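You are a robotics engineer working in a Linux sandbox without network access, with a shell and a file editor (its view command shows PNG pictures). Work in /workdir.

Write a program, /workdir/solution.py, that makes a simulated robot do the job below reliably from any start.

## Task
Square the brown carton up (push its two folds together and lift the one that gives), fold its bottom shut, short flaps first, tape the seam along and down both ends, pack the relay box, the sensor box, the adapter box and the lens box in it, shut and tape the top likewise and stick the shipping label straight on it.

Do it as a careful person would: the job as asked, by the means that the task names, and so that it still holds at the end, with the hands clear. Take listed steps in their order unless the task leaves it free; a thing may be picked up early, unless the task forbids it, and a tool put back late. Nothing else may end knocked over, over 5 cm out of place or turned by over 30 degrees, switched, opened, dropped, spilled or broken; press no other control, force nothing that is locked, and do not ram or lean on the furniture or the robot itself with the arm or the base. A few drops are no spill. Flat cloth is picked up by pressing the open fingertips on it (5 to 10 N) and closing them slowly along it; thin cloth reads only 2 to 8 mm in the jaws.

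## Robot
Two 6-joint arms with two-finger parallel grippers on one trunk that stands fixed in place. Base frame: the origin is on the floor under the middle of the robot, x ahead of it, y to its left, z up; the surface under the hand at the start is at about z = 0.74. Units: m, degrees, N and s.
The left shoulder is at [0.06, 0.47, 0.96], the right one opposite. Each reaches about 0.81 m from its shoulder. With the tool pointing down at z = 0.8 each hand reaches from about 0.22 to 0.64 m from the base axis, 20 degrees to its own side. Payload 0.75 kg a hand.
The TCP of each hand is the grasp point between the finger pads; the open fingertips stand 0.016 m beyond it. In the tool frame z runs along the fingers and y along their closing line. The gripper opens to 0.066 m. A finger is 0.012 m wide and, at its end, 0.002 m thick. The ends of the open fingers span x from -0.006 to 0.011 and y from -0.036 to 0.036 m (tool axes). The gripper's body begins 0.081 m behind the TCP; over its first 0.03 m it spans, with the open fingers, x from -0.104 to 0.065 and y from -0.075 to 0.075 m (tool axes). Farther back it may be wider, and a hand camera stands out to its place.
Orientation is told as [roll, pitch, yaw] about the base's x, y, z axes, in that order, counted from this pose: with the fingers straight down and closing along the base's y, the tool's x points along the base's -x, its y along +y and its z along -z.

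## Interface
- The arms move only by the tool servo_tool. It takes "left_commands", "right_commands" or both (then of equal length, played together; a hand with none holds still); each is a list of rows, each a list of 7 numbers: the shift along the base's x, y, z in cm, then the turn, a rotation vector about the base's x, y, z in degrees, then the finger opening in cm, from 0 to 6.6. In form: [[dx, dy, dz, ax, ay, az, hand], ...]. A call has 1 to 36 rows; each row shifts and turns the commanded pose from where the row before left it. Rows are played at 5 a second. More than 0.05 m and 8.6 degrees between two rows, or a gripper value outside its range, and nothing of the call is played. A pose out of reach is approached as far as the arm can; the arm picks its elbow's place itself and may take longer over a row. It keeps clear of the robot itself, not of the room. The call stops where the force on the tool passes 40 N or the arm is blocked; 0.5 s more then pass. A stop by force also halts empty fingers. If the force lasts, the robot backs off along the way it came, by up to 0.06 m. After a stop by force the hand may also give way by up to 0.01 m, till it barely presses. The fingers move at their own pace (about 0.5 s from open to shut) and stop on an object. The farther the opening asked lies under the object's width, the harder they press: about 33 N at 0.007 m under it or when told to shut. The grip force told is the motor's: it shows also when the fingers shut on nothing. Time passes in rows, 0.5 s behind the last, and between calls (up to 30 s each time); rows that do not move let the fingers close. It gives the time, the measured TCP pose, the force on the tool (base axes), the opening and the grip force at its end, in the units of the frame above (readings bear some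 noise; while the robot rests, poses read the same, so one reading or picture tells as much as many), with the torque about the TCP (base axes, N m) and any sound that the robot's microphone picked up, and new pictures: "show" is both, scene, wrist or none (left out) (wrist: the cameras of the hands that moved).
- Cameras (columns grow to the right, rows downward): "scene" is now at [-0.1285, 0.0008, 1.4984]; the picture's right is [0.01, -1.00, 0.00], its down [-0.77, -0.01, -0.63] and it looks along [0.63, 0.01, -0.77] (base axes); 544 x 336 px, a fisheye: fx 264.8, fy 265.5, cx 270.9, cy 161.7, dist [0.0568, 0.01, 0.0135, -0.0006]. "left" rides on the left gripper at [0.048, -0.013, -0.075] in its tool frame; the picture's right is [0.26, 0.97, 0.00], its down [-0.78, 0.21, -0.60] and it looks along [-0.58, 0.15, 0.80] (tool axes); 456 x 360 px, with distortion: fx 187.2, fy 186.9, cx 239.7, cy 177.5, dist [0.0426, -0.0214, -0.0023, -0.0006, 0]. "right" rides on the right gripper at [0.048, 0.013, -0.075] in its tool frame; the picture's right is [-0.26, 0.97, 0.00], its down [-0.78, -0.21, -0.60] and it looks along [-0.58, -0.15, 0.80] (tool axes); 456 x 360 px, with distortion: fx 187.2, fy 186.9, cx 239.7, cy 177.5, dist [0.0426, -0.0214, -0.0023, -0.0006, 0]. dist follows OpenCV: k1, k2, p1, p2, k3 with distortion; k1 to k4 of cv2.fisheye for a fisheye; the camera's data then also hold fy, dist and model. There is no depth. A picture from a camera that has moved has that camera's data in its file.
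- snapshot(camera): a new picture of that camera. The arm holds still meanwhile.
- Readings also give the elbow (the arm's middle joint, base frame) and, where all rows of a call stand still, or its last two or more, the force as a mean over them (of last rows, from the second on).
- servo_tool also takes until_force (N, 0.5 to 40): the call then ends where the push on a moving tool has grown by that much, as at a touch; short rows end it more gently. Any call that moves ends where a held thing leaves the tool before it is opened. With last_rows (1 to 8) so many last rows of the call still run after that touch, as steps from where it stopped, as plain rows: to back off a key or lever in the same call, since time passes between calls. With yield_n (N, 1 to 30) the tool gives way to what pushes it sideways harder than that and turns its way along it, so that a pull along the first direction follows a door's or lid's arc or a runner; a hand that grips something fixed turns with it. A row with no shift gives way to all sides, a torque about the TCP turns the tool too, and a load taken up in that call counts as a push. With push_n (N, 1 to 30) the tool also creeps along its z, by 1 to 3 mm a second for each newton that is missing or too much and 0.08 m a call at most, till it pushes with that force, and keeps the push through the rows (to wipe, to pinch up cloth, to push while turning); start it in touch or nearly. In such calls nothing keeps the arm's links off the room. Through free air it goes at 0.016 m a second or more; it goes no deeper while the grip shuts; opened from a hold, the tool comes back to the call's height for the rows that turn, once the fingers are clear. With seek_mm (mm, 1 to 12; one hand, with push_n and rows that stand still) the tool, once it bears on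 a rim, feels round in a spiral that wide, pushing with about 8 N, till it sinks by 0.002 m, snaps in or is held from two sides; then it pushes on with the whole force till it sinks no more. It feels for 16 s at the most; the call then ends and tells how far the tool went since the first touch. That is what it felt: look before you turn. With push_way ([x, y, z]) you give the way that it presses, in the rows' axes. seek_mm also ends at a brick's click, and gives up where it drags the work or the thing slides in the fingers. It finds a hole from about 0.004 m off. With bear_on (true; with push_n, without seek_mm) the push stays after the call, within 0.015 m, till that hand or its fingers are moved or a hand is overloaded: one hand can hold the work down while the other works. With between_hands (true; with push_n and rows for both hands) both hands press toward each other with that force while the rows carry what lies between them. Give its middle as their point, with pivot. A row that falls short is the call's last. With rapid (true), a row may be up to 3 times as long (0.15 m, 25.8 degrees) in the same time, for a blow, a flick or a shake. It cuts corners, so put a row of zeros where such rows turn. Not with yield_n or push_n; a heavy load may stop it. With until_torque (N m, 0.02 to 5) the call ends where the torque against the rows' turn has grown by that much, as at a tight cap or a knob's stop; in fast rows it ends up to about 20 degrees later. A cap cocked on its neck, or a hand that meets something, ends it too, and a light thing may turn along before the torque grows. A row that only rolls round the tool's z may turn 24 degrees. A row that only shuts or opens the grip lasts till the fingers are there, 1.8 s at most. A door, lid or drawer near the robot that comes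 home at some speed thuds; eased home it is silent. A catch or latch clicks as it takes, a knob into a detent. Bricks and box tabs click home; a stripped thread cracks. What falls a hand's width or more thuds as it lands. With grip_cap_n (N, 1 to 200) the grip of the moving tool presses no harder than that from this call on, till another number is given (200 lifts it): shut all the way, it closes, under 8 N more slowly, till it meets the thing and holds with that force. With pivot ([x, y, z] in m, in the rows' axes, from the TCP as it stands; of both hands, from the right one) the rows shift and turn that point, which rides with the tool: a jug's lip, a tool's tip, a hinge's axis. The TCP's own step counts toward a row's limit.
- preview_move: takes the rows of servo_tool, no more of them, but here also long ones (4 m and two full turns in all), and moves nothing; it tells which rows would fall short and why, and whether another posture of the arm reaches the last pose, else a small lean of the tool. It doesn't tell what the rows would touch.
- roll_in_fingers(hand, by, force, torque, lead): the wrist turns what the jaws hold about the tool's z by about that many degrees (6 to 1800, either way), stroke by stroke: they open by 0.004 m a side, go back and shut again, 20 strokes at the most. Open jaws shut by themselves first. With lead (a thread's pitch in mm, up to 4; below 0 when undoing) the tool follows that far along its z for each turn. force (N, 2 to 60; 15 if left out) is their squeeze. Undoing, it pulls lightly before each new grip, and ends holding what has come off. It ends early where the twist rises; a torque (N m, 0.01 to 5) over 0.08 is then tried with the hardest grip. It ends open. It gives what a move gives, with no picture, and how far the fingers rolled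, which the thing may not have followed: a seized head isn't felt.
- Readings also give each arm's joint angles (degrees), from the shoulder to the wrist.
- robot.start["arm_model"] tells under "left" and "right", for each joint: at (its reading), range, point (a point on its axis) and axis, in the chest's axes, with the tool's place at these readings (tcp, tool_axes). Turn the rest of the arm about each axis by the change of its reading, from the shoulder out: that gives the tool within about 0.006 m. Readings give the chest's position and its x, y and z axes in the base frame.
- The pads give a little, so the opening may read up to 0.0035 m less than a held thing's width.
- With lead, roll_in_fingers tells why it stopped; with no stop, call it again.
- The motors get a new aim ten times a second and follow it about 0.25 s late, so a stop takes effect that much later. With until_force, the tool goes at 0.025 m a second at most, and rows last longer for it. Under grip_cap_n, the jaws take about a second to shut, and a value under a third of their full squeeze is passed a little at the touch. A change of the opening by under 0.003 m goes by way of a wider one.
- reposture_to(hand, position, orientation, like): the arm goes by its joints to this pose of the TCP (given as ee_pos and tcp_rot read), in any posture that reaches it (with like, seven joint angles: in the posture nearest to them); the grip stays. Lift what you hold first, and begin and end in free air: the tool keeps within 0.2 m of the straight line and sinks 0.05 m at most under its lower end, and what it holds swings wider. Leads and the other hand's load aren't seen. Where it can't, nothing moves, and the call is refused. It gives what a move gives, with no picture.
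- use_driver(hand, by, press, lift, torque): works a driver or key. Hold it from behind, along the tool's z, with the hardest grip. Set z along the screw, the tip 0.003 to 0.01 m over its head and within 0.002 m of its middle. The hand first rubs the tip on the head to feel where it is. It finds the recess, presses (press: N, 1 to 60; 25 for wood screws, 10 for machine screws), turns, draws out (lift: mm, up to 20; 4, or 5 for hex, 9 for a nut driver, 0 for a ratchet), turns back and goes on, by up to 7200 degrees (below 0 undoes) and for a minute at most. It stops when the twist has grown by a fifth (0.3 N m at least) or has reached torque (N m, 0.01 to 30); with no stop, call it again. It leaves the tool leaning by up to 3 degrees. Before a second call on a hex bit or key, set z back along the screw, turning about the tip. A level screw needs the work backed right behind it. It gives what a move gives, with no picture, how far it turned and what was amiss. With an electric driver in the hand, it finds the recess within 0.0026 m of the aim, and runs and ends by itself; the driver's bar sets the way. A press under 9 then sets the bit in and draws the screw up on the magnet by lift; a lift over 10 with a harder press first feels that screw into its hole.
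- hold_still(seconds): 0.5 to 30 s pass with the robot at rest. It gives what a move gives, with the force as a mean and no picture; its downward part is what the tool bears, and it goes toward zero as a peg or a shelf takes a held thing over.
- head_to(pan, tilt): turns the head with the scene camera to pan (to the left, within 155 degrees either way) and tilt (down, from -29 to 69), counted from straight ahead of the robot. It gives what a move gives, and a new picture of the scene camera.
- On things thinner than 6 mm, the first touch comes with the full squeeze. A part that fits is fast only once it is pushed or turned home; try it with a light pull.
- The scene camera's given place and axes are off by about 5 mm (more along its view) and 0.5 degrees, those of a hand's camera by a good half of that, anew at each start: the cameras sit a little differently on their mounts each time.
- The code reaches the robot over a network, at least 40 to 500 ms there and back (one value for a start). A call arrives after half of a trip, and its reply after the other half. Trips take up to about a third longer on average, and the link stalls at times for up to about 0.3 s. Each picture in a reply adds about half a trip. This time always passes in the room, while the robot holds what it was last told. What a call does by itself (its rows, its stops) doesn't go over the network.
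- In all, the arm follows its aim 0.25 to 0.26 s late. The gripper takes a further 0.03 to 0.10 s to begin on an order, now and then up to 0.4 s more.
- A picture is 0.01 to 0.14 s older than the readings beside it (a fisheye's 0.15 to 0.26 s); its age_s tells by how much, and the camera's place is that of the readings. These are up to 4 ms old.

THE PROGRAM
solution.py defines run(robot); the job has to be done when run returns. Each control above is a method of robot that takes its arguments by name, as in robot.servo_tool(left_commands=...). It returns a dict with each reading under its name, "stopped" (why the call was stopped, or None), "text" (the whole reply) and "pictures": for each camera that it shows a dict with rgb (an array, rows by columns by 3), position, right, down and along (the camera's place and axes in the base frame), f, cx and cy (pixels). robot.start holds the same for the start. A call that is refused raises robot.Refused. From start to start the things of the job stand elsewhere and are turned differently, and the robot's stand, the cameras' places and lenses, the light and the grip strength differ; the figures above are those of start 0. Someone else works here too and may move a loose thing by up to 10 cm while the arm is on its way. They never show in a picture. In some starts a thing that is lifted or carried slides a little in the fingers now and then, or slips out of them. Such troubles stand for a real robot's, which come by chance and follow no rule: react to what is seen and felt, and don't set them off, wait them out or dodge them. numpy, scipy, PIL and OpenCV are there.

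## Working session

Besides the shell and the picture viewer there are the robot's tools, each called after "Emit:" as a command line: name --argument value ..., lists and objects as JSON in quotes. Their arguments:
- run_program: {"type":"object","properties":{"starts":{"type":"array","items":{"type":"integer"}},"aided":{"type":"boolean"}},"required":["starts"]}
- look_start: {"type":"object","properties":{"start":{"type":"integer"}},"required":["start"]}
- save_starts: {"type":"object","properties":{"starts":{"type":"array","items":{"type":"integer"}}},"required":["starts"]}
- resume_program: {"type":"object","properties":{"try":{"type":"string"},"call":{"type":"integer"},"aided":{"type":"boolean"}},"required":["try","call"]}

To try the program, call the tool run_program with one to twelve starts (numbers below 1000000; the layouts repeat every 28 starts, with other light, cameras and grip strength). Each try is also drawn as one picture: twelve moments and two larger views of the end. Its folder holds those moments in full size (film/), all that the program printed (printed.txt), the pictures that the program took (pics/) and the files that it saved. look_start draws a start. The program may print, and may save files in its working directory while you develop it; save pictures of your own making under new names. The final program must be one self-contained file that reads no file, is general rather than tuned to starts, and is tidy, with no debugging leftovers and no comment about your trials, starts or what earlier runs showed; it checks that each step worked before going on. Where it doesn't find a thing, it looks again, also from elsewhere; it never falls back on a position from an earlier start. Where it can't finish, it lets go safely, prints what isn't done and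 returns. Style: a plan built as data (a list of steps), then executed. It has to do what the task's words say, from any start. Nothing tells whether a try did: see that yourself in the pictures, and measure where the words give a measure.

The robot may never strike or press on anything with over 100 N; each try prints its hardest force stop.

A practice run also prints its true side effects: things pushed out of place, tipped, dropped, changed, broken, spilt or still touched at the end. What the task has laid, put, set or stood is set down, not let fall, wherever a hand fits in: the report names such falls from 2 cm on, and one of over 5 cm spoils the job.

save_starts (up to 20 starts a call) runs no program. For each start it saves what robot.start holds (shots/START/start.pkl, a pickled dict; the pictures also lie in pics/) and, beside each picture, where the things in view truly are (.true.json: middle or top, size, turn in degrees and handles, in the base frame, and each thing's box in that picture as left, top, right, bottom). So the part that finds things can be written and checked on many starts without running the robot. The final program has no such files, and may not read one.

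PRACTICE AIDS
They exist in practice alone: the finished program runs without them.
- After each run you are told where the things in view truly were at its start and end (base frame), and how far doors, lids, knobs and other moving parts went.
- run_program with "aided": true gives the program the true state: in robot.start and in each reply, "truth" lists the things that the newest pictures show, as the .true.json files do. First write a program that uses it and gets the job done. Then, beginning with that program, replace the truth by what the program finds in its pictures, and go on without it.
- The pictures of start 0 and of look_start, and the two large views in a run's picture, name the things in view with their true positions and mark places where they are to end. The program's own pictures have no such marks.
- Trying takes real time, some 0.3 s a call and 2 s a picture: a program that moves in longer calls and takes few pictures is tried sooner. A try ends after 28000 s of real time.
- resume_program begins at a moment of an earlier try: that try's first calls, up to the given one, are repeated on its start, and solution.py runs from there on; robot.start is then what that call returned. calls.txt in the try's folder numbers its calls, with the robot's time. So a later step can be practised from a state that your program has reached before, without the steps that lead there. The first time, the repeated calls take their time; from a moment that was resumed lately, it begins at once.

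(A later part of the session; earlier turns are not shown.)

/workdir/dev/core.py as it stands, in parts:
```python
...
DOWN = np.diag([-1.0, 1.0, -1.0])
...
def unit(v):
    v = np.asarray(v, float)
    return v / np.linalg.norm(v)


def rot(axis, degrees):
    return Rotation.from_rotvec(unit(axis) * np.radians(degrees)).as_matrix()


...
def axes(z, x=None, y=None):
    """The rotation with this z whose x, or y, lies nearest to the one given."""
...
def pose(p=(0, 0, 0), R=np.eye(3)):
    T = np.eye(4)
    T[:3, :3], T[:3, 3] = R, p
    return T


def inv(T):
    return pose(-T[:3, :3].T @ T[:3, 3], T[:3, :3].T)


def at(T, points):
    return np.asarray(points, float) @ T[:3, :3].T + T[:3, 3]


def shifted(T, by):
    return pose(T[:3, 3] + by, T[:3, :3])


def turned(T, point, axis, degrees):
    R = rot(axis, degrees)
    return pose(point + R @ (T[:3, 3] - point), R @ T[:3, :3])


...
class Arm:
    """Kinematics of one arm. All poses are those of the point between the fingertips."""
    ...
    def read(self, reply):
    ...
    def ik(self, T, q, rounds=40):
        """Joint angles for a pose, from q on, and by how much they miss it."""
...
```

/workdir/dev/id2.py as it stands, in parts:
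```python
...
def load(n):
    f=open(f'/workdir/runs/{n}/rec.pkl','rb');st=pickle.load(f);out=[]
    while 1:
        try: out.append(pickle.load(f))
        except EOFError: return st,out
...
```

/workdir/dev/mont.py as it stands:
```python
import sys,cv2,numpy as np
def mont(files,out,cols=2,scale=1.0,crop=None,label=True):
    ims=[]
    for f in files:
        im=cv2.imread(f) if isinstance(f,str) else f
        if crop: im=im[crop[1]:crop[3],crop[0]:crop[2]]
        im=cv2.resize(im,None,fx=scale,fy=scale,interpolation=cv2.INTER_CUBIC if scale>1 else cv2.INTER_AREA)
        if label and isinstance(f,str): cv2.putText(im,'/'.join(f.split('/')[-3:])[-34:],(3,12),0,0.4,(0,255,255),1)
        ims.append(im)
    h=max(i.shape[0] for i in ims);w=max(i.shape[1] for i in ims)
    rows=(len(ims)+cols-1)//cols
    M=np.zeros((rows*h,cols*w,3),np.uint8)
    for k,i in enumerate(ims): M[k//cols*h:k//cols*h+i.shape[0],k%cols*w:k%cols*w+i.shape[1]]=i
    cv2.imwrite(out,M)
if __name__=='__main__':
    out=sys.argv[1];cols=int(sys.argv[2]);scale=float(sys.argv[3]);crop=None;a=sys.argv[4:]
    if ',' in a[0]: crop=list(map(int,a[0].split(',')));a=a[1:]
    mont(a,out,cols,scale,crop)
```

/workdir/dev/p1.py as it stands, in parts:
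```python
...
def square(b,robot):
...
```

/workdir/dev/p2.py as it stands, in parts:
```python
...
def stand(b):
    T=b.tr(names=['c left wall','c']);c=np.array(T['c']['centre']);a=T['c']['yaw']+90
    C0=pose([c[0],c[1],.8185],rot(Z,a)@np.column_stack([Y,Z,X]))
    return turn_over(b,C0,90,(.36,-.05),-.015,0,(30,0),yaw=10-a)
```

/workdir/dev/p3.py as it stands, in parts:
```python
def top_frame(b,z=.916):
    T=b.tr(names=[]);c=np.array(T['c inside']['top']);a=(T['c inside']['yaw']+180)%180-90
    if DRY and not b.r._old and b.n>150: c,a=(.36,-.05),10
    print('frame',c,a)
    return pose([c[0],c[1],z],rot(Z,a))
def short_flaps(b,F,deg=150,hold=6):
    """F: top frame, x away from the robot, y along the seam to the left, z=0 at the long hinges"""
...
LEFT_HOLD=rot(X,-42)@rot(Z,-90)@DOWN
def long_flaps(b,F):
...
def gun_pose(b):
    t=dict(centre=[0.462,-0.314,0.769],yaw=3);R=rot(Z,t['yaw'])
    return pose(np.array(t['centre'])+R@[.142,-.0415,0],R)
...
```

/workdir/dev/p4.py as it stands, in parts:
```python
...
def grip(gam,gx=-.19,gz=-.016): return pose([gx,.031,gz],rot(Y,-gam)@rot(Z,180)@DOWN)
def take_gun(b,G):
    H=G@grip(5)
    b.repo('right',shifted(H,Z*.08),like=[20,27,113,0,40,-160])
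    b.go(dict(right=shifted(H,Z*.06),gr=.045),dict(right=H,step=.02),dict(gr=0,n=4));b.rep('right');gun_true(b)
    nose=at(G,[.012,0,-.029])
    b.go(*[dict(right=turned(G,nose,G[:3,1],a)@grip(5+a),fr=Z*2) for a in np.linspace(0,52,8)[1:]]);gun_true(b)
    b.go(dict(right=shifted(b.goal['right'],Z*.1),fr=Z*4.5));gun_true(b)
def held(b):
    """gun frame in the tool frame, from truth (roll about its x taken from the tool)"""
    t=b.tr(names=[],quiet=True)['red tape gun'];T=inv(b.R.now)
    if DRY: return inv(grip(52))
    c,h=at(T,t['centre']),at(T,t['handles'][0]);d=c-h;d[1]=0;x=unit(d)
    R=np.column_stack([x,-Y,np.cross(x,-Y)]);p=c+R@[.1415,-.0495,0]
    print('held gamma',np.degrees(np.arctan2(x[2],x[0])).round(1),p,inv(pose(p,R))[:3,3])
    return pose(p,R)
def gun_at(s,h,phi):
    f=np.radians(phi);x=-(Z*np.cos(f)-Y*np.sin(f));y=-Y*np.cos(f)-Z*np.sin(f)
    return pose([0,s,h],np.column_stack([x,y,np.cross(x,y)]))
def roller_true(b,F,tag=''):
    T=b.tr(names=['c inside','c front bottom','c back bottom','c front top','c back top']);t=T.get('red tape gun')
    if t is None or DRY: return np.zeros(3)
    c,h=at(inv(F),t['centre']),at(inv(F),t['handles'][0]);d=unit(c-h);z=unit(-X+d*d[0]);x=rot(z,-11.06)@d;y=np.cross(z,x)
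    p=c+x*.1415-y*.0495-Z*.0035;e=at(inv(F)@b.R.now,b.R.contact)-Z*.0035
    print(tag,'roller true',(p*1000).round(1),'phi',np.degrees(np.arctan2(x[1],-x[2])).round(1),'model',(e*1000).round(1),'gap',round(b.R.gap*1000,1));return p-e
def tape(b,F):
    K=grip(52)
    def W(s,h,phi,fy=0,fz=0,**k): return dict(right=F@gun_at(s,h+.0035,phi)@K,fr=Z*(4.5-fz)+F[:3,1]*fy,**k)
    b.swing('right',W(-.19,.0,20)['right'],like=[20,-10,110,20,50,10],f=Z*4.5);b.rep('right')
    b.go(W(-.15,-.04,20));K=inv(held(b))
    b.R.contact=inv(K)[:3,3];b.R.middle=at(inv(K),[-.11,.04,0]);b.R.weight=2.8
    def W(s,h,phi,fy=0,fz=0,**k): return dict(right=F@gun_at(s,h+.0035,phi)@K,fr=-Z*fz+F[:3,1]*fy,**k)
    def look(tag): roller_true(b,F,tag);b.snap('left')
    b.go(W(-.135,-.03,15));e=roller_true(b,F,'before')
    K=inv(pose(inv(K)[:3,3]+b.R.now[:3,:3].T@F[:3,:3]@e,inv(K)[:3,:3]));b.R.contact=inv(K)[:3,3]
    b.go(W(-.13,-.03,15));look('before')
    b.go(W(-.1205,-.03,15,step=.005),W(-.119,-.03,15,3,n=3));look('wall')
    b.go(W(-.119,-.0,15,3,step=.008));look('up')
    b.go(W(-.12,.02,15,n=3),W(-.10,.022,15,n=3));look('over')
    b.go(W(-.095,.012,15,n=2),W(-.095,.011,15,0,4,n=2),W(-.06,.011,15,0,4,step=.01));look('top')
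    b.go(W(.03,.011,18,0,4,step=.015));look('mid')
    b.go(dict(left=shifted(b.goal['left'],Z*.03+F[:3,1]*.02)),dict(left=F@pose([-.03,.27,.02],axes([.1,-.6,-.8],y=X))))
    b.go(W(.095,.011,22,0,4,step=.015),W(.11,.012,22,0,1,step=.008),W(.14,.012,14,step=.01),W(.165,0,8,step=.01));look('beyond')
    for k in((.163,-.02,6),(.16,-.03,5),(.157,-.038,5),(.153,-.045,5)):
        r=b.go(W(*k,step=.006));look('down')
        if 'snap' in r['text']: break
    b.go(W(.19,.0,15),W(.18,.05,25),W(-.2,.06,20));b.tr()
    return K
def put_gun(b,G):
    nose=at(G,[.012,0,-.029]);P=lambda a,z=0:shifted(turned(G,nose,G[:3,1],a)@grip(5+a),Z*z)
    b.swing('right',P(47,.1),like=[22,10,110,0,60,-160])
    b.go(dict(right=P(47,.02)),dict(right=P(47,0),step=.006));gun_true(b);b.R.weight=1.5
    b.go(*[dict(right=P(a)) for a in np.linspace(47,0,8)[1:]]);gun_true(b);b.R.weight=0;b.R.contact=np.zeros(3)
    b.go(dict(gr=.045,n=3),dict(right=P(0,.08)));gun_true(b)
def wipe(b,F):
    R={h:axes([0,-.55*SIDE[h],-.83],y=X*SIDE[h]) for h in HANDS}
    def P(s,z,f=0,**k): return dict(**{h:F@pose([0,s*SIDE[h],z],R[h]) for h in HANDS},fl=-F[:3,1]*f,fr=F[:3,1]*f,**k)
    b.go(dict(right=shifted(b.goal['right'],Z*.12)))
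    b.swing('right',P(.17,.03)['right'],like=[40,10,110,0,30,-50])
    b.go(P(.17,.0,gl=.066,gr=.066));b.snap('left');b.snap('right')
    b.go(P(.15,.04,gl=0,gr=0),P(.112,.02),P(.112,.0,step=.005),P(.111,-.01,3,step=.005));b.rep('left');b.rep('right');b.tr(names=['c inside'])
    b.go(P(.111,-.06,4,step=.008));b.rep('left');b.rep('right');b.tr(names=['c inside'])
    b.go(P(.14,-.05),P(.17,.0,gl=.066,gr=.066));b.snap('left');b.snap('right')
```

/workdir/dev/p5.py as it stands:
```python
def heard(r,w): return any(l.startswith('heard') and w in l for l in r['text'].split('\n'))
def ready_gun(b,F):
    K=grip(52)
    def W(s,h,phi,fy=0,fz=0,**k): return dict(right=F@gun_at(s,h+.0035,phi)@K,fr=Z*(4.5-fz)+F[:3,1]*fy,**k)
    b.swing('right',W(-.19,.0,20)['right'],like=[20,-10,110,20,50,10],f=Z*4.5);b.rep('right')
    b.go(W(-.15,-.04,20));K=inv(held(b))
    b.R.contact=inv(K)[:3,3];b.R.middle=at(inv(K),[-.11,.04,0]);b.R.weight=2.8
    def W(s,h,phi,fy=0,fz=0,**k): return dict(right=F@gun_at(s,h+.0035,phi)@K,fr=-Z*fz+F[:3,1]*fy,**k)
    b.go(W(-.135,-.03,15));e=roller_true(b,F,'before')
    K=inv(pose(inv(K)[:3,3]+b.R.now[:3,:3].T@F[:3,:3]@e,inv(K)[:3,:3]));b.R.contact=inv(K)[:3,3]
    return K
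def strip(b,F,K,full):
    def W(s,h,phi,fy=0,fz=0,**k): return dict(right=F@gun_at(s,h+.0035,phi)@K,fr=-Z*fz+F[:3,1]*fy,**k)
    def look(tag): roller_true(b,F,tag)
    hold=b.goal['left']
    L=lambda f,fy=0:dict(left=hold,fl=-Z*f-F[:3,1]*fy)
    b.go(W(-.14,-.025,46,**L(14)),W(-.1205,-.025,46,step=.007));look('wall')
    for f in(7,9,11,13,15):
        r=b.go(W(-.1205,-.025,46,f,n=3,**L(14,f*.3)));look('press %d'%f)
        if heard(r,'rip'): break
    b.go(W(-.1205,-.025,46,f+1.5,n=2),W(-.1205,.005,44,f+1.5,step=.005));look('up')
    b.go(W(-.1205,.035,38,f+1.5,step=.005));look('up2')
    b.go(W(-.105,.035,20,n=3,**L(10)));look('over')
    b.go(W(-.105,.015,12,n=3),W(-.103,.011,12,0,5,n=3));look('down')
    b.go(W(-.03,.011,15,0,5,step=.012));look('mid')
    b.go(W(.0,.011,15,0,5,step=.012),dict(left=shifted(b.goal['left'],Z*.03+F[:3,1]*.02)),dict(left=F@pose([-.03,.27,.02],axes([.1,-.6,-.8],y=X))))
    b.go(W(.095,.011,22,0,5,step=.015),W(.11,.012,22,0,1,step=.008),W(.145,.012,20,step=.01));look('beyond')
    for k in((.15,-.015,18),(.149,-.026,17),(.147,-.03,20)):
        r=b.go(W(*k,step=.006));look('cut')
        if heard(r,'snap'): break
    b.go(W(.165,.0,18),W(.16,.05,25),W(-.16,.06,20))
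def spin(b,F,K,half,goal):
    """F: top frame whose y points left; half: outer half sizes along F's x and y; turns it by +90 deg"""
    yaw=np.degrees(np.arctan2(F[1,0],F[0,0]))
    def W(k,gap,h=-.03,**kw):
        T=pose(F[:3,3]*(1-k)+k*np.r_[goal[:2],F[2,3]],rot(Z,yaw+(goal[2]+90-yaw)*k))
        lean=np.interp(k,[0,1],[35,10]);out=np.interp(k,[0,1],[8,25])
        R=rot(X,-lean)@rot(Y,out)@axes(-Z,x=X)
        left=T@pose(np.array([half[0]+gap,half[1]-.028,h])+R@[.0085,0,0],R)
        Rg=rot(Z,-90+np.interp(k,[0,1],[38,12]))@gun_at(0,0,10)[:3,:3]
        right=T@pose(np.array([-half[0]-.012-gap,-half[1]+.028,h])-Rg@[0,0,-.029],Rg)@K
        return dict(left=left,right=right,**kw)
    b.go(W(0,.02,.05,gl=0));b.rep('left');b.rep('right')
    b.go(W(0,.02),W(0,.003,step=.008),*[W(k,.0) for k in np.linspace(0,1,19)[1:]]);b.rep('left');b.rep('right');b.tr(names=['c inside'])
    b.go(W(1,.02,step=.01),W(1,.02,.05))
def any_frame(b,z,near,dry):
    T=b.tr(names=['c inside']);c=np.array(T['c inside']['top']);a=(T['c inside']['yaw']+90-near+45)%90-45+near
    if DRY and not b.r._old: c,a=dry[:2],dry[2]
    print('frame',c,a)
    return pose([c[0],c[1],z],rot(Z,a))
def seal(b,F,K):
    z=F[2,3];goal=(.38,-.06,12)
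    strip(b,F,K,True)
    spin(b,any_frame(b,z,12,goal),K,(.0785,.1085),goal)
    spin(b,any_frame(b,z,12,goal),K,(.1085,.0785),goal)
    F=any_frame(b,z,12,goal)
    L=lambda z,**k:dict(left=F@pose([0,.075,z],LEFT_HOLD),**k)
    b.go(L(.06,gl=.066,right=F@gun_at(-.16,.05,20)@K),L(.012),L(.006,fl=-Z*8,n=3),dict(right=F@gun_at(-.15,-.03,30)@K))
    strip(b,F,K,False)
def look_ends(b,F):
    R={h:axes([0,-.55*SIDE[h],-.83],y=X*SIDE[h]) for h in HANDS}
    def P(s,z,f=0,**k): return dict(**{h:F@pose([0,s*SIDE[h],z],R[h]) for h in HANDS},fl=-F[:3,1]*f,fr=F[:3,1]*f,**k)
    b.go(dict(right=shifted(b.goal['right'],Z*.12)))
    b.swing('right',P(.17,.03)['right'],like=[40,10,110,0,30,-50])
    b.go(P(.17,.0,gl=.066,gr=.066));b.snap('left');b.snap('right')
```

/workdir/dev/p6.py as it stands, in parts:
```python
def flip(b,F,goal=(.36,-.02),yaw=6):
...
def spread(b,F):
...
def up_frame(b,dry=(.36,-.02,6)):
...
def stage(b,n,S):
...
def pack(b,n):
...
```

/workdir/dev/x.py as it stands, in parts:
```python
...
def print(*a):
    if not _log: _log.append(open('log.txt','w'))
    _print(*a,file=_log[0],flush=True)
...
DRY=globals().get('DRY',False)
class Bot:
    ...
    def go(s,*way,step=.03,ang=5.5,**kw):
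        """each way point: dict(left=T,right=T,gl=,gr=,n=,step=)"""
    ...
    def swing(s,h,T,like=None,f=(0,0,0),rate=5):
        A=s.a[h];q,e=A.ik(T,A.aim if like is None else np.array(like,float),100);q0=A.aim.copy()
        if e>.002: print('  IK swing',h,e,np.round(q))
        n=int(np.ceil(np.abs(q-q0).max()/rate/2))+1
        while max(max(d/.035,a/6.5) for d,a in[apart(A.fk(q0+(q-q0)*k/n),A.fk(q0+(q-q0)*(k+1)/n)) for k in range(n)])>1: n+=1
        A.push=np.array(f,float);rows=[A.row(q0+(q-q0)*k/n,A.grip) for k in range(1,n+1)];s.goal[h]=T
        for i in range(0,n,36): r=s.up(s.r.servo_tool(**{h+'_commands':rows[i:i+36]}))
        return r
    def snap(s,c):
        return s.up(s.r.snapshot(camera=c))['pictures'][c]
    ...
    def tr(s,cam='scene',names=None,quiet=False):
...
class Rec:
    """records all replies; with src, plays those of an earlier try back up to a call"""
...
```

```bash
cd /workdir
cat dev/dry.py; cat dev/k4.py | head -30; cat dev/b.sh; cat dev/off.py
```

```text
"""dry run of solution.py: replays what Rec holds, then a perfect robot"""
import os,sys,pickle,numpy as np
os.makedirs('/tmp/dry',exist_ok=True);os.chdir('/tmp/dry')
G={'DRY':True};exec(open('/workdir/solution.py').read(),G);globals().update({k:v for k,v in G.items() if k not in('print',)})
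class Fake:
    Refused=Exception
    def __init__(s): s.start=pickle.load(open('/workdir/shots/22/start.pkl','rb'));s.bot=None;s.t=0
    def __getattr__(s,name):
        def call(**kw):
            b=G['BOT'][0];r=dict(stopped=None,text='',pictures={c:None for c in('scene','left','right')})
            for h,A in b.a.items():
                q=A.aim-A.offset-A.FLEX_PER_LEVER*A.levers(A.aim);T=A.fk(q)@pose(-TIP)
                r[h+'_ee_pos']=T[:3,3];r[h+'_tcp_rot']=Rotation.from_matrix(T[:3,:3]@DOWN).as_euler('xyz',degrees=True);r[h+'_joint angles']=np.insert(q,2,0);r[h+'_finger_gap']=A.grip
            return r
        return call
G['run'](Fake())
t=open('log.txt').read();print(''.join(l+'\n' for l in t[t.find('live from'):].split('\n') if 'T#' not in l) if 'live from' in t else t)
exec(open('/workdir/dev/off.py').read())
st=pickle.load(open('shots/22/start.pkl','rb'));A=Arm('right',st)
K=pose([-.19,.031,-.016],rot(Y,-52)@rot(Z,180)@DOWN)
def gun_at(s,h,phi):
    f=np.radians(phi);x=-(Z*np.cos(f)-Y*np.sin(f));y=-Y*np.cos(f)-Z*np.sin(f)
    return pose([0,s,h],np.column_stack([x,y,np.cross(x,y)]))
P=[(-.12,-.04,50),(-.12,.012,30),(0,.012,15),(.06,.012,-10),(.11,.012,-30),(.12,-.04,-50)]
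for z in(.92,.852):
  for c,yaw in(((.37,-.04),15),((.37,-.08),30),((.39,-.13),15),((.39,-.13),30),((.39,-.08),45),((.42,-.05),45),((.42,-.05),55)):
    q=np.array([20,-10,110,20,50,10.]);o=[];F=pose([*c,z],rot(Z,yaw))
    for i in range(len(P)):
        for k in(.25,.5,.75,1):
            p=np.array(P[max(i-1,0)])*(1-k)+k*np.array(P[i]);q,e=A.ik(F@gun_at(*p)@K,q,100)
        o.append(' '.join(f'{v:.0f}' for v in q)+('!%.0f'%(e*1000) if e>.001 else ''))
    print(z,c,yaw,' | '.join(o))
cd /workdir; cat dev/core.py dev/x.py "$@" > solution.py; python3 -m py_compile solution.py
import json,pickle,glob,sys
exec(open('/workdir/dev/core.py').read());exec(open('/workdir/dev/vis.py').read())
from scipy.optimize import least_squares
sys.path.insert(0,'/workdir/dev')
from mont import mont
np.set_printoptions(precision=4,suppress=True,linewidth=200)
def loadv(f):
    c=json.load(open(f[:-4]+'.json')); c['rgb']=cv2.imread(f)[:,:,::-1].copy(); return View(c)
def canvas(v,s=2): return cv2.resize(v.rgb[:,:,::-1].astype(np.uint8),None,fx=s,fy=s,interpolation=cv2.INTER_CUBIC)
def dots(im,uv,col,s=2,r=1):
    for p in np.reshape(uv,(-1,2)):
        if np.abs(p).max()<5000: cv2.circle(im,(int((p[0]+.5)*s*8-4),int((p[1]+.5)*s*8-4)),int(r*8),col,-1,cv2.LINE_AA,3)
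```

```bash
cd /workdir; cat > dev/k5.py <<'E'
exec(open('/workdir/dev/off.py').read())
st=pickle.load(open('shots/22/start.pkl','rb'));A=Arm('right',st)
K=pose([-.18,.031,-.016],rot(Y,-52)@rot(Z,180)@DOWN)
def gun_at(s,h,phi):
    f=np.radians(phi);x=-(Z*np.cos(f)-Y*np.sin(f));y=-Y*np.cos(f)-Z*np.sin(f)
    return pose([0,s,h],np.column_stack([x,y,np.cross(x,y)]))
P=[(-.14,-.036,55),(-.12,-.036,65),(-.12,0,50),(-.11,.015,10),(-.09,.015,0),(0,.012,0),(.06,.012,10),(.11,.012,18),(.15,-.02,18)]
for z in(.916,.848):
  for c,yaw in(((.38,-.06),12),((.38,-.03),12),((.38,-.06),0),((.40,-.04),22)):
    q=np.array([20,-10,110,20,50,10.]);o=[];F=pose([*c,z],rot(Z,yaw))
    for i in range(len(P)):
        for k in(.25,.5,.75,1):
            p=np.array(P[max(i-1,0)])*(1-k)+k*np.array(P[i]);T=F@gun_at(*p)@K;q,e=A.ik(T,q,100)
        o.append(' '.join(f'{v:.0f}' for v in q)+('!%.0f'%(e*1000) if e>.001 else ''))
        if i==1: w=at(T,[0,0,-.216])
    print(z,c,yaw,w.round(2),' | '.join(o))
E
python3 dev/k5.py
```

```text
0.916 (0.38, -0.06) 12 [ 0.36 -0.52  1.  ] -9 4 128 82 57 -57 | -10 13 130 92 64 -66 | -3 -5 125 73 51 -42 | 37 -9 98 -10 53 32 | 49 -1 87 -24 64 42 | 59 11 71 -28 71 50 | 59 11 74 -23 63 55 | 59 11 77 -20 55 60 | 63 18 74 -24 53 65
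0.916 (0.38, -0.03) 12 [ 0.36 -0.49  1.  ] -4 3 128 86 52 -57 | -5 12 131 97 60 -67 | 3 -5 124 74 46 -40 | 41 -5 94 -13 54 37 | 52 4 81 -26 67 44 | 61 17 63 -29 75 50 | 61 17 66 -24 66 56 | 61 17 69 -21 58 61 | 64 24 65 -24 57 65
0.916 (0.38, -0.06) 0 [ 0.26 -0.51  1.  ] -10 -12 147 92 48 -60 | -12 -0 150 106 59 -75 | 0 -22 141 76 38 -35 | 45 -13 101 -23 59 55 | 55 -1 87 -32 73 58 | 62 15 67 -33 80 62 | 62 14 69 -30 71 68 | 62 15 72 -29 63 74 | 64 22 66 -30 62 78
0.916 (0.4, -0.04) 22 [ 0.46 -0.5   1.  ] -4 19 105 75 61 -49 | -5 26 107 85 67 -55 | 1 11 104 68 57 -39 | 33 2 86 1 54 14 | 45 7 78 -16 61 26 | 56 16 66 -22 67 36 | 56 15 68 -15 60 40 | 56 15 71 -10 53 43 | 60 20 70 -14 51 49
0.848 (0.38, -0.06) 12 [ 0.36 -0.52  0.93] -9 15 131 91 56 -74 | -10 25 130 98 65 -80 | -3 3 130 85 48 -60 | 37 -8 109 -12 40 35 | 49 -0 99 -28 53 48 | 59 11 85 -31 60 57 | 59 11 87 -27 51 62 | 59 12 88 -25 44 66 | 63 19 84 -28 42 72
0.848 (0.38, -0.03) 12 [ 0.36 -0.49  0.93] -4 14 131 96 53 -74 | -5 25 131 104 63 -81 | 3 3 130 89 44 -60 | 41 -4 106 -16 42 41 | 52 4 94 -29 55 51 | 61 16 77 -31 63 58 | 61 17 79 -27 54 62 | 61 17 81 -25 46 67 | 64 25 76 -28 46 72
0.848 (0.38, -0.06) 0 [ 0.26 -0.51  0.93] -10 3 151 108 51 -85 | -12 18 150 115 65 -95 | 0 -12 148 99 37 -64 | 45 -11 113 -28 47 62 | 55 -0 99 -35 62 66 | 62 14 80 -35 69 70 | 62 14 82 -33 60 76 | 62 15 84 -33 52 82 | 64 24 78 -35 51 86
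0.848 (0.4, -0.04) 22 [ 0.46 -0.5   0.93] -4 27 108 82 59 -62 | -5 35 107 89 66 -66 | 1 17 109 76 54 -53 | 33 3 98 2 41 13 | 45 7 90 -18 49 30 | 56 15 79 -24 55 42 | 56 15 81 -18 48 45 | 56 16 83 -12 41 47 | 60 22 81 -17 39 54
```

```bash
cd /workdir; cp dev/p4.py dev/p4_old.py; cp dev/p5.py dev/p5_old.py
python3 - <<'E'
s=open('dev/p4.py').read()
s=s[:s.index('def tape(b,F)')]+s[s.index('def put_gun'):s.index('def wipe')]
s=s.replace('gx=-.19','gx=-.181')
a=s.index('def held(b)');e=s.index('def gun_at')
s=s[:a]+'''def held(b):
    """tool pose in the gun frame, from truth"""
    t=b.tr(names=[],quiet=True)['red tape gun'];T=inv(b.R.now)
    if DRY: K=grip(52)
    else:
        c,h=at(T,t['centre']),at(T,t['handles'][0]);d=unit(c-h);z=unit(np.cross(d,-Y));x=rot(z,-11.06)@d
        R=np.column_stack([x,np.cross(z,x),z]);K=inv(pose(c+R@[.1415,-.0495,0],R))
    print('held gamma',np.degrees(np.arctan2(K[0,2],K[0,0]*-1*-1)).round(1),'twist',np.degrees(np.arcsin(K[0,1])).round(1),(K[:3,3]*1000).round(1))
    b.R.contact=inv(K)[:3,3];b.R.middle=at(inv(K),[-.11,.04,0]);b.R.weight=2.8
    return K
'''+s[e:]
s=s.replace("def put_gun(b,G):\n    nose=at(G,[.012,0,-.029]);P=lambda a,z=0:shifted(turned(G,nose,G[:3,1],a)@grip(5+a),Z*z)",
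"def put_gun(b,G):\n    K=held(b);nose=at(G,[.012,0,-.029]);P=lambda a,z=0:shifted(turned(G,nose,G[:3,1],a)@grip(5+a,K[0,3],K[2,3]),Z*z)")
open('dev/p4.py','w').write(s)
s=open('dev/p5.py').read()
a=s.index('def ready_gun');e=s.index('def spin')
s=s[:a]+'''def ready_gun(b,F):
    b.swing('right',F@gun_at(-.19,.0,40)@grip(52),like=[10,-10,120,50,50,-20],f=Z*3)
def strip(b,F):
    K=held(b)
    def W(s,h,phi,fy=0,fz=0,**k): return dict(right=F@gun_at(s,h+.0035,phi)@K,fr=-Z*fz+F[:3,1]*fy,**k)
    def look(tag): roller_true(b,F,tag)
    hold=b.goal['left']
    L=lambda f,fy=0:dict(left=hold,fl=-Z*f-F[:3,1]*fy)
    b.go(W(-.17,-.02,55),W(-.145,-.034,PHI));K=held(b);b.snap('right');b.snap('left')
    b.go(W(-.135,-.034,PHI,**L(14)),W(-.1205,-.034,PHI,step=.007));look('wall')
    for f in(6,8,10,12):
        r=b.go(W(-.1205,-.034,PHI,f,n=3,**L(14,f*.3)));look('press %d'%f)
        if heard(r,'rip'): break
    b.snap('right')
    b.go(W(-.1205,-.034,PHI,f+1,n=2),W(-.1205,-.003,PHI,f+1,step=.005));look('up')
    def corner(a,phi,f): return W(-.1085-.012*np.cos(np.radians(a)),.012*np.sin(np.radians(a)),phi,f*np.cos(np.radians(a)),f*np.sin(np.radians(a)),n=2)
    b.go(corner(15,55,f),corner(35,42,5));look('c35')
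    b.go(corner(55,25,4));look('c55')
    b.go(corner(75,10,4.5),corner(90,0,5.5));look('c90');b.snap('right')
    b.go(W(-.03,.012,0,0,5.5,step=.012,**L(10)));look('mid')
    b.go(W(.0,.012,2,0,5.5,step=.012),dict(left=shifted(b.goal['left'],Z*.03+F[:3,1]*.02),fr=-Z*5.5),dict(left=F@pose([-.03,.27,.02],axes([.1,-.6,-.8],y=X))))
    b.go(W(.095,.012,16,0,5,step=.015),W(.11,.012,20,0,1,step=.008),W(.145,.012,20,step=.01));look('beyond')
    for k in((.15,-.015,18),(.149,-.026,17),(.147,-.03,20)):
        r=b.go(W(*k,step=.006));look('cut')
        if heard(r,'snap'): break
    b.go(W(.165,.0,18),W(.16,.05,25),W(-.16,.06,20));b.snap('right')
PHI=65
'''+s[e:]
s=s.replace('def spin(b,F,K,half,goal):','def spin(b,F,half,goal):').replace("    yaw=np.degrees(np.arctan2(F[1,0],F[0,0]))\n","    yaw=np.degrees(np.arctan2(F[1,0],F[0,0]));K=held(b)\n")
a=s.index('def seal');e=s.index('def look_ends')
s=s[:a]+'''def seal(b,F):
    z=F[2,3];goal=(.38,-.05,12)
    strip(b,F)
    spin(b,any_frame(b,z,12,goal),(.0785,.1085),goal)
    spin(b,any_frame(b,z,12,goal),(.1085,.0785),goal)
    F=any_frame(b,z,12,goal)
    L=lambda z,**k:dict(left=F@pose([0,.075,z],LEFT_HOLD),**k)
    b.go(L(.06,gl=.066,right=F@gun_at(-.17,.05,25)@held(b)),L(.012),L(.006,fl=-Z*8,n=3))
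    strip(b,F)
'''+s[e:]
open('dev/p5.py','w').write(s)
E
cat > dev/m.py <<'E'
def run(robot):
    robot=Rec(robot)
    b=Bot(robot)
    square(b,robot)
    C=stand(b)
    F=top_frame(b)
    short_flaps(b,F)
    long_flaps(b,F)
    G=gun_pose(b)
    take_gun(b,G)
    F=top_frame(b)
    ready_gun(b,F)
    seal(b,F)
    put_gun(b,G)
    F=top_frame(b)
    look_ends(b,F)
    b.go(dict(right=shifted(b.goal['right'],Z*.12),left=shifted(b.goal['left'],Z*.12)))
    flip(b,F)
    spread(b,up_frame(b))
    pack(b,'relay');pack(b,'sensor');stage(b,'lens',(.34,.215));stage(b,'adapter',(.47,.215));pack(b,'adapter');pack(b,'lens')
E
sed -i 's/if DRY and not b.r._old and b.n>150/if DRY and not b.r._old and b.n>30/' dev/p3.py
sh dev/b.sh dev/p[1-6].py dev/m.py; python3 dev/dry.py | grep -v '^ *#\|held\|^pick\|^set' | head -40; cat dev/l.sh
```

```text
   T#4 
   T#7 lw:2
   T#9 c inside:[0.365, 0.03, 0.818] y-90 tNone lw:2
   T#11 c inside:[0.365, 0.03, 0.818] y-90 tNone lw:2
   T#14 c inside:[0.365, 0.03, 0.818] y-90 tNone lw:2
   T#16 c inside:[0.365, 0.03, 0.818] y-90 tNone lw:2
   T#18 c inside:[0.365, 0.03, 0.818] y-90 tNone lw:2
   T#20 c inside:[0.365, 0.03, 0.818] y-90 tNone lw:2
   T#23 c:[0.41, 0.03, 0.742] y-90 t0 lw:2
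   T#27 c:[0.41, 0.03, 0.742] y-90 t0 lw:2
   T#29 c:[0.41, 0.03, 0.742] y-90 t0 lw:2
   T#31 c:[0.41, 0.03, 0.742] y-90 t0 bbF:0 btF:0 bw:178 fbF:0 ftF:0 lbF:0 ltF:0 lw:2
   T#32 
frame (0.36, -0.05) 10
   T#38 c:[0.41, 0.03, 0.742] y-90 t0 bbF:0 btF:0 bw:178 fbF:0 ftF:0 lbF:0 ltF:0 lw:2
   T#40 c:[0.41, 0.03, 0.742] y-90 t0 bbF:0 btF:0 bw:178 fbF:0 ftF:0 lbF:0 ltF:0 lw:2
   T#42 c:[0.41, 0.03, 0.742] y-90 t0 bbF:0 btF:0 bw:178 fbF:0 ftF:0 lbF:0 ltF:0 lw:2
   T#45 c:[0.41, 0.03, 0.742] y-90 t0 bbF:0 btF:0 bw:178 fbF:0 ftF:0 lbF:0 ltF:0 lw:2
   T#47 c:[0.41, 0.03, 0.742] y-90 t0 bbF:0 btF:0 bw:178 fbF:0 ftF:0 lbF:0 ltF:0 lw:2
   T#50 c:[0.41, 0.03, 0.742] y-90 t0 bbF:0 btF:0 bw:178 fbF:0 ftF:0 lbF:0 ltF:0 lw:2
   T#52 c:[0.41, 0.03, 0.742] y-90 t0 bbF:0 btF:0 bw:178 fbF:0 ftF:0 lbF:0 ltF:0 lw:2
   T#55 c:[0.41, 0.03, 0.742] y-90 t0 bbF:0 btF:0 bw:178 fbF:0 ftF:0 lbF:0 ltF:0 lw:2
   T#56 red tape gun:[0.459, -0.313, 0.769] y5 t0
   T#59 bbF:0 fbF:0 c inside:[0.365, 0.03, 0.818] y-90 tNone lw:2
 gun c [ 40.8 -18.5 -12.5] h [-52.7  -1.6 -20.7] tilt 0 yaw 5.0 [0.459, -0.313, 0.769] gap 0
   T#61 bbF:0 fbF:0 c inside:[0.365, 0.03, 0.818] y-90 tNone lw:2
 gun c [-56.2 -18.5 126.7] h [-149.6   -1.6  118.5] tilt 0 yaw 5.0 [0.459, -0.313, 0.769] gap 0
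   T#63 bbF:0 fbF:0 c inside:[0.365, 0.03, 0.818] y-90 tNone lw:2
 gun c [-64.9 -18.5 226.3] h [-158.4   -1.7  218.1] tilt 0 yaw 5.0 [0.459, -0.313, 0.769] gap 0
   T#64 
frame (0.36, -0.05) 10
   T#72 bbF:0 btF:0 fbF:0 ftF:0 c inside:[0.365, 0.03, 0.818] y-90 tNone
   T#74 bbF:0 btF:0 fbF:0 ftF:0 c inside:[0.365, 0.03, 0.818] y-90 tNone
   T#76 bbF:0 btF:0 fbF:0 ftF:0 c inside:[0.365, 0.03, 0.818] y-90 tNone
   T#78 bbF:0 btF:0 fbF:0 ftF:0 c inside:[0.365, 0.03, 0.818] y-90 tNone
   T#80 bbF:0 btF:0 fbF:0 ftF:0 c inside:[0.365, 0.03, 0.818] y-90 tNone
   T#83 bbF:0 btF:0 fbF:0 ftF:0 c inside:[0.365, 0.03, 0.818] y-90 tNone
   T#85 bbF:0 btF:0 fbF:0 ftF:0 c inside:[0.365, 0.03, 0.818] y-90 tNone
   T#87 bbF:0 btF:0 fbF:0 ftF:0 c inside:[0.365, 0.03, 0.818] y-90 tNone
   T#89 bbF:0 btF:0 fbF:0 ftF:0 c inside:[0.365, 0.03, 0.818] y-90 tNone
cd /workdir; R=$(ls -d runs/* | tail -1); echo $R; if grep -q 'live from' $R/log.txt; then sed -n '/live from/,$p' $R/log.txt; else cat $R/log.txt; fi; tail -1 $R/printed.txt
```

```bash
cd /workdir; python3 dev/dry.py | grep 'IK\|Error\|Trace' | head -20
```

```text
  IK left call 225 way 1 0.0031 [ 23.  69.  41.  53.  56. -88.]
```

Emit:
run_program --starts '[22]' --aided true

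```text
start 22: the program ran to its end; ended at 384 s after 247 calls; force stops 1, the hardest at 40 N; side effects: none; picture: runs/037_start22/film.png
truly, at the start (base frame, m): brown carton middle [0.41, 0.03, 0.742], turned -90.0 degrees; relay box middle [0.47, 0.22, 0.755], turned 3.0 degrees; brown carton inside top [0.365, 0.03, 0.818], turned -90.0 degrees; sensor box middle [0.335, 0.22, 0.756], turned -2.0 degrees; adapter box middle [0.605, 0.08, 0.757], turned -86.0 degrees; lens box middle [0.595, 0.21, 0.762], turned -5.0 degrees; shipping label middle [0.635, -0.115, 0.815], turned -90.0 degrees; brown carton back bottom flap middle [0.321, -0.12, 0.751], turned to 0.0 degrees (shut 90.0, open 0.0); brown carton back wall middle [0.41, -0.12, 0.751], turned to 178.0 degrees (shut 90.0, open 0.0); brown carton front bottom flap middle [0.321, 0.03, 0.742], turned to 0.0 degrees (shut 90.0, open 0.0); brown carton left bottom flap middle [0.325, 0.06, 0.748], turned to 0.0 degrees (shut 90.0, open 0.0); brown carton back top flap middle [0.499, -0.12, 0.751], turned to 0.0 degrees (shut 90.0, open 0.0); brown carton left wall middle [0.41, 0.06, 0.748], turned to 2.0 degrees (shut 90.0, open 0.0); brown carton front top flap middle [0.499, 0.03, 0.742], turned to 0.0 degrees (shut 90.0, open 0.0); brown carton left top flap middle [0.495, 0.06, 0.748], turned to 0.0 degrees (shut 90.0, open 0.0); red tape gun middle [0.459, -0.313, 0.769], turned 5.0 degrees
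truly, at the end (base frame, m): brown carton middle [0.29, -0.026, 0.792], turned 99.0 degrees; relay box middle [0.336, -0.064, 0.762], turned 100.0 degrees; brown carton inside top [0.366, -0.014, 0.748], turned 99.0 degrees; sensor box middle [0.407, -0.055, 0.763], turned 98.0 degrees; adapter box middle [0.393, 0.03, 0.764], turned -80.0 degrees; lens box middle [0.331, 0.035, 0.77], turned -78.0 degrees; shipping label middle [0.635, -0.115, 0.815], turned -90.0 degrees; brown carton right top flap middle [0.35, 0.089, 0.877], turned to -0.0 degrees (shut 90.0, open 0.0); brown carton front top flap middle [0.274, -0.028, 0.877], turned to -25.8 degrees (shut 90.0, open 0.0); brown carton back top flap middle [0.46, -0.005, 0.877], turned to -26.7 degrees (shut 90.0, open 0.0); brown carton left top flap middle [0.383, -0.122, 0.877], turned to -0.0 degrees (shut 90.0, open 0.0); brown carton right wall middle [0.35, 0.089, 0.792], turned to 92.4 degrees (shut 90.0, open 0.0); brown carton back wall middle [0.443, -0.008, 0.792], turned to 87.6 degrees (shut 90.0, open 0.0); brown carton left wall middle [0.383, -0.122, 0.792], turned to 92.4 degrees (shut 90.0, open 0.0); brown carton right bottom flap middle [0.354, 0.051, 0.746], turned to 89.8 degrees (shut 90.0, open 0.0); brown carton front bottom flap middle [0.328, -0.02, 0.742], turned to 90.2 degrees (shut 90.0, open 0.0)
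truly, parts that move: brown carton back bottom flap turns from 90 (shut) to 0 (open) degrees: 0 at the start, -0.3 to 90.3 on the way, 90.1 at the end; brown carton back wall turns from 90 (shut) to 0 (open) degrees: 178 at the start, 45 to 178 on the way, 87.6 at the end; brown carton front bottom flap turns from 90 (shut) to 0 (open) degrees: 0 at the start, -1.2 to 90.3 on the way, 90.2 at the end; brown carton left bottom flap turns from 90 (shut) to 0 (open) degrees: 0 at the start, 0 to 134.2 on the way, 89.9 at the end; brown carton back top flap turns from 90 (shut) to 0 (open) degrees: 0 at the start, -57.7 to 3 on the way, -26.7 at the end; brown carton left wall turns from 90 (shut) to 0 (open) degrees: 2 at the start, 2 to 135 on the way, 92.4 at the end; brown carton front top flap turns from 90 (shut) to 0 (open) degrees: 0 at the start, -56.6 to 3.1 on the way, -25.8 at the end; brown carton left top flap turns from 90 (shut) to 0 (open) degrees: 0 at the start, 0 to 0 on the way, -0 at the end
```

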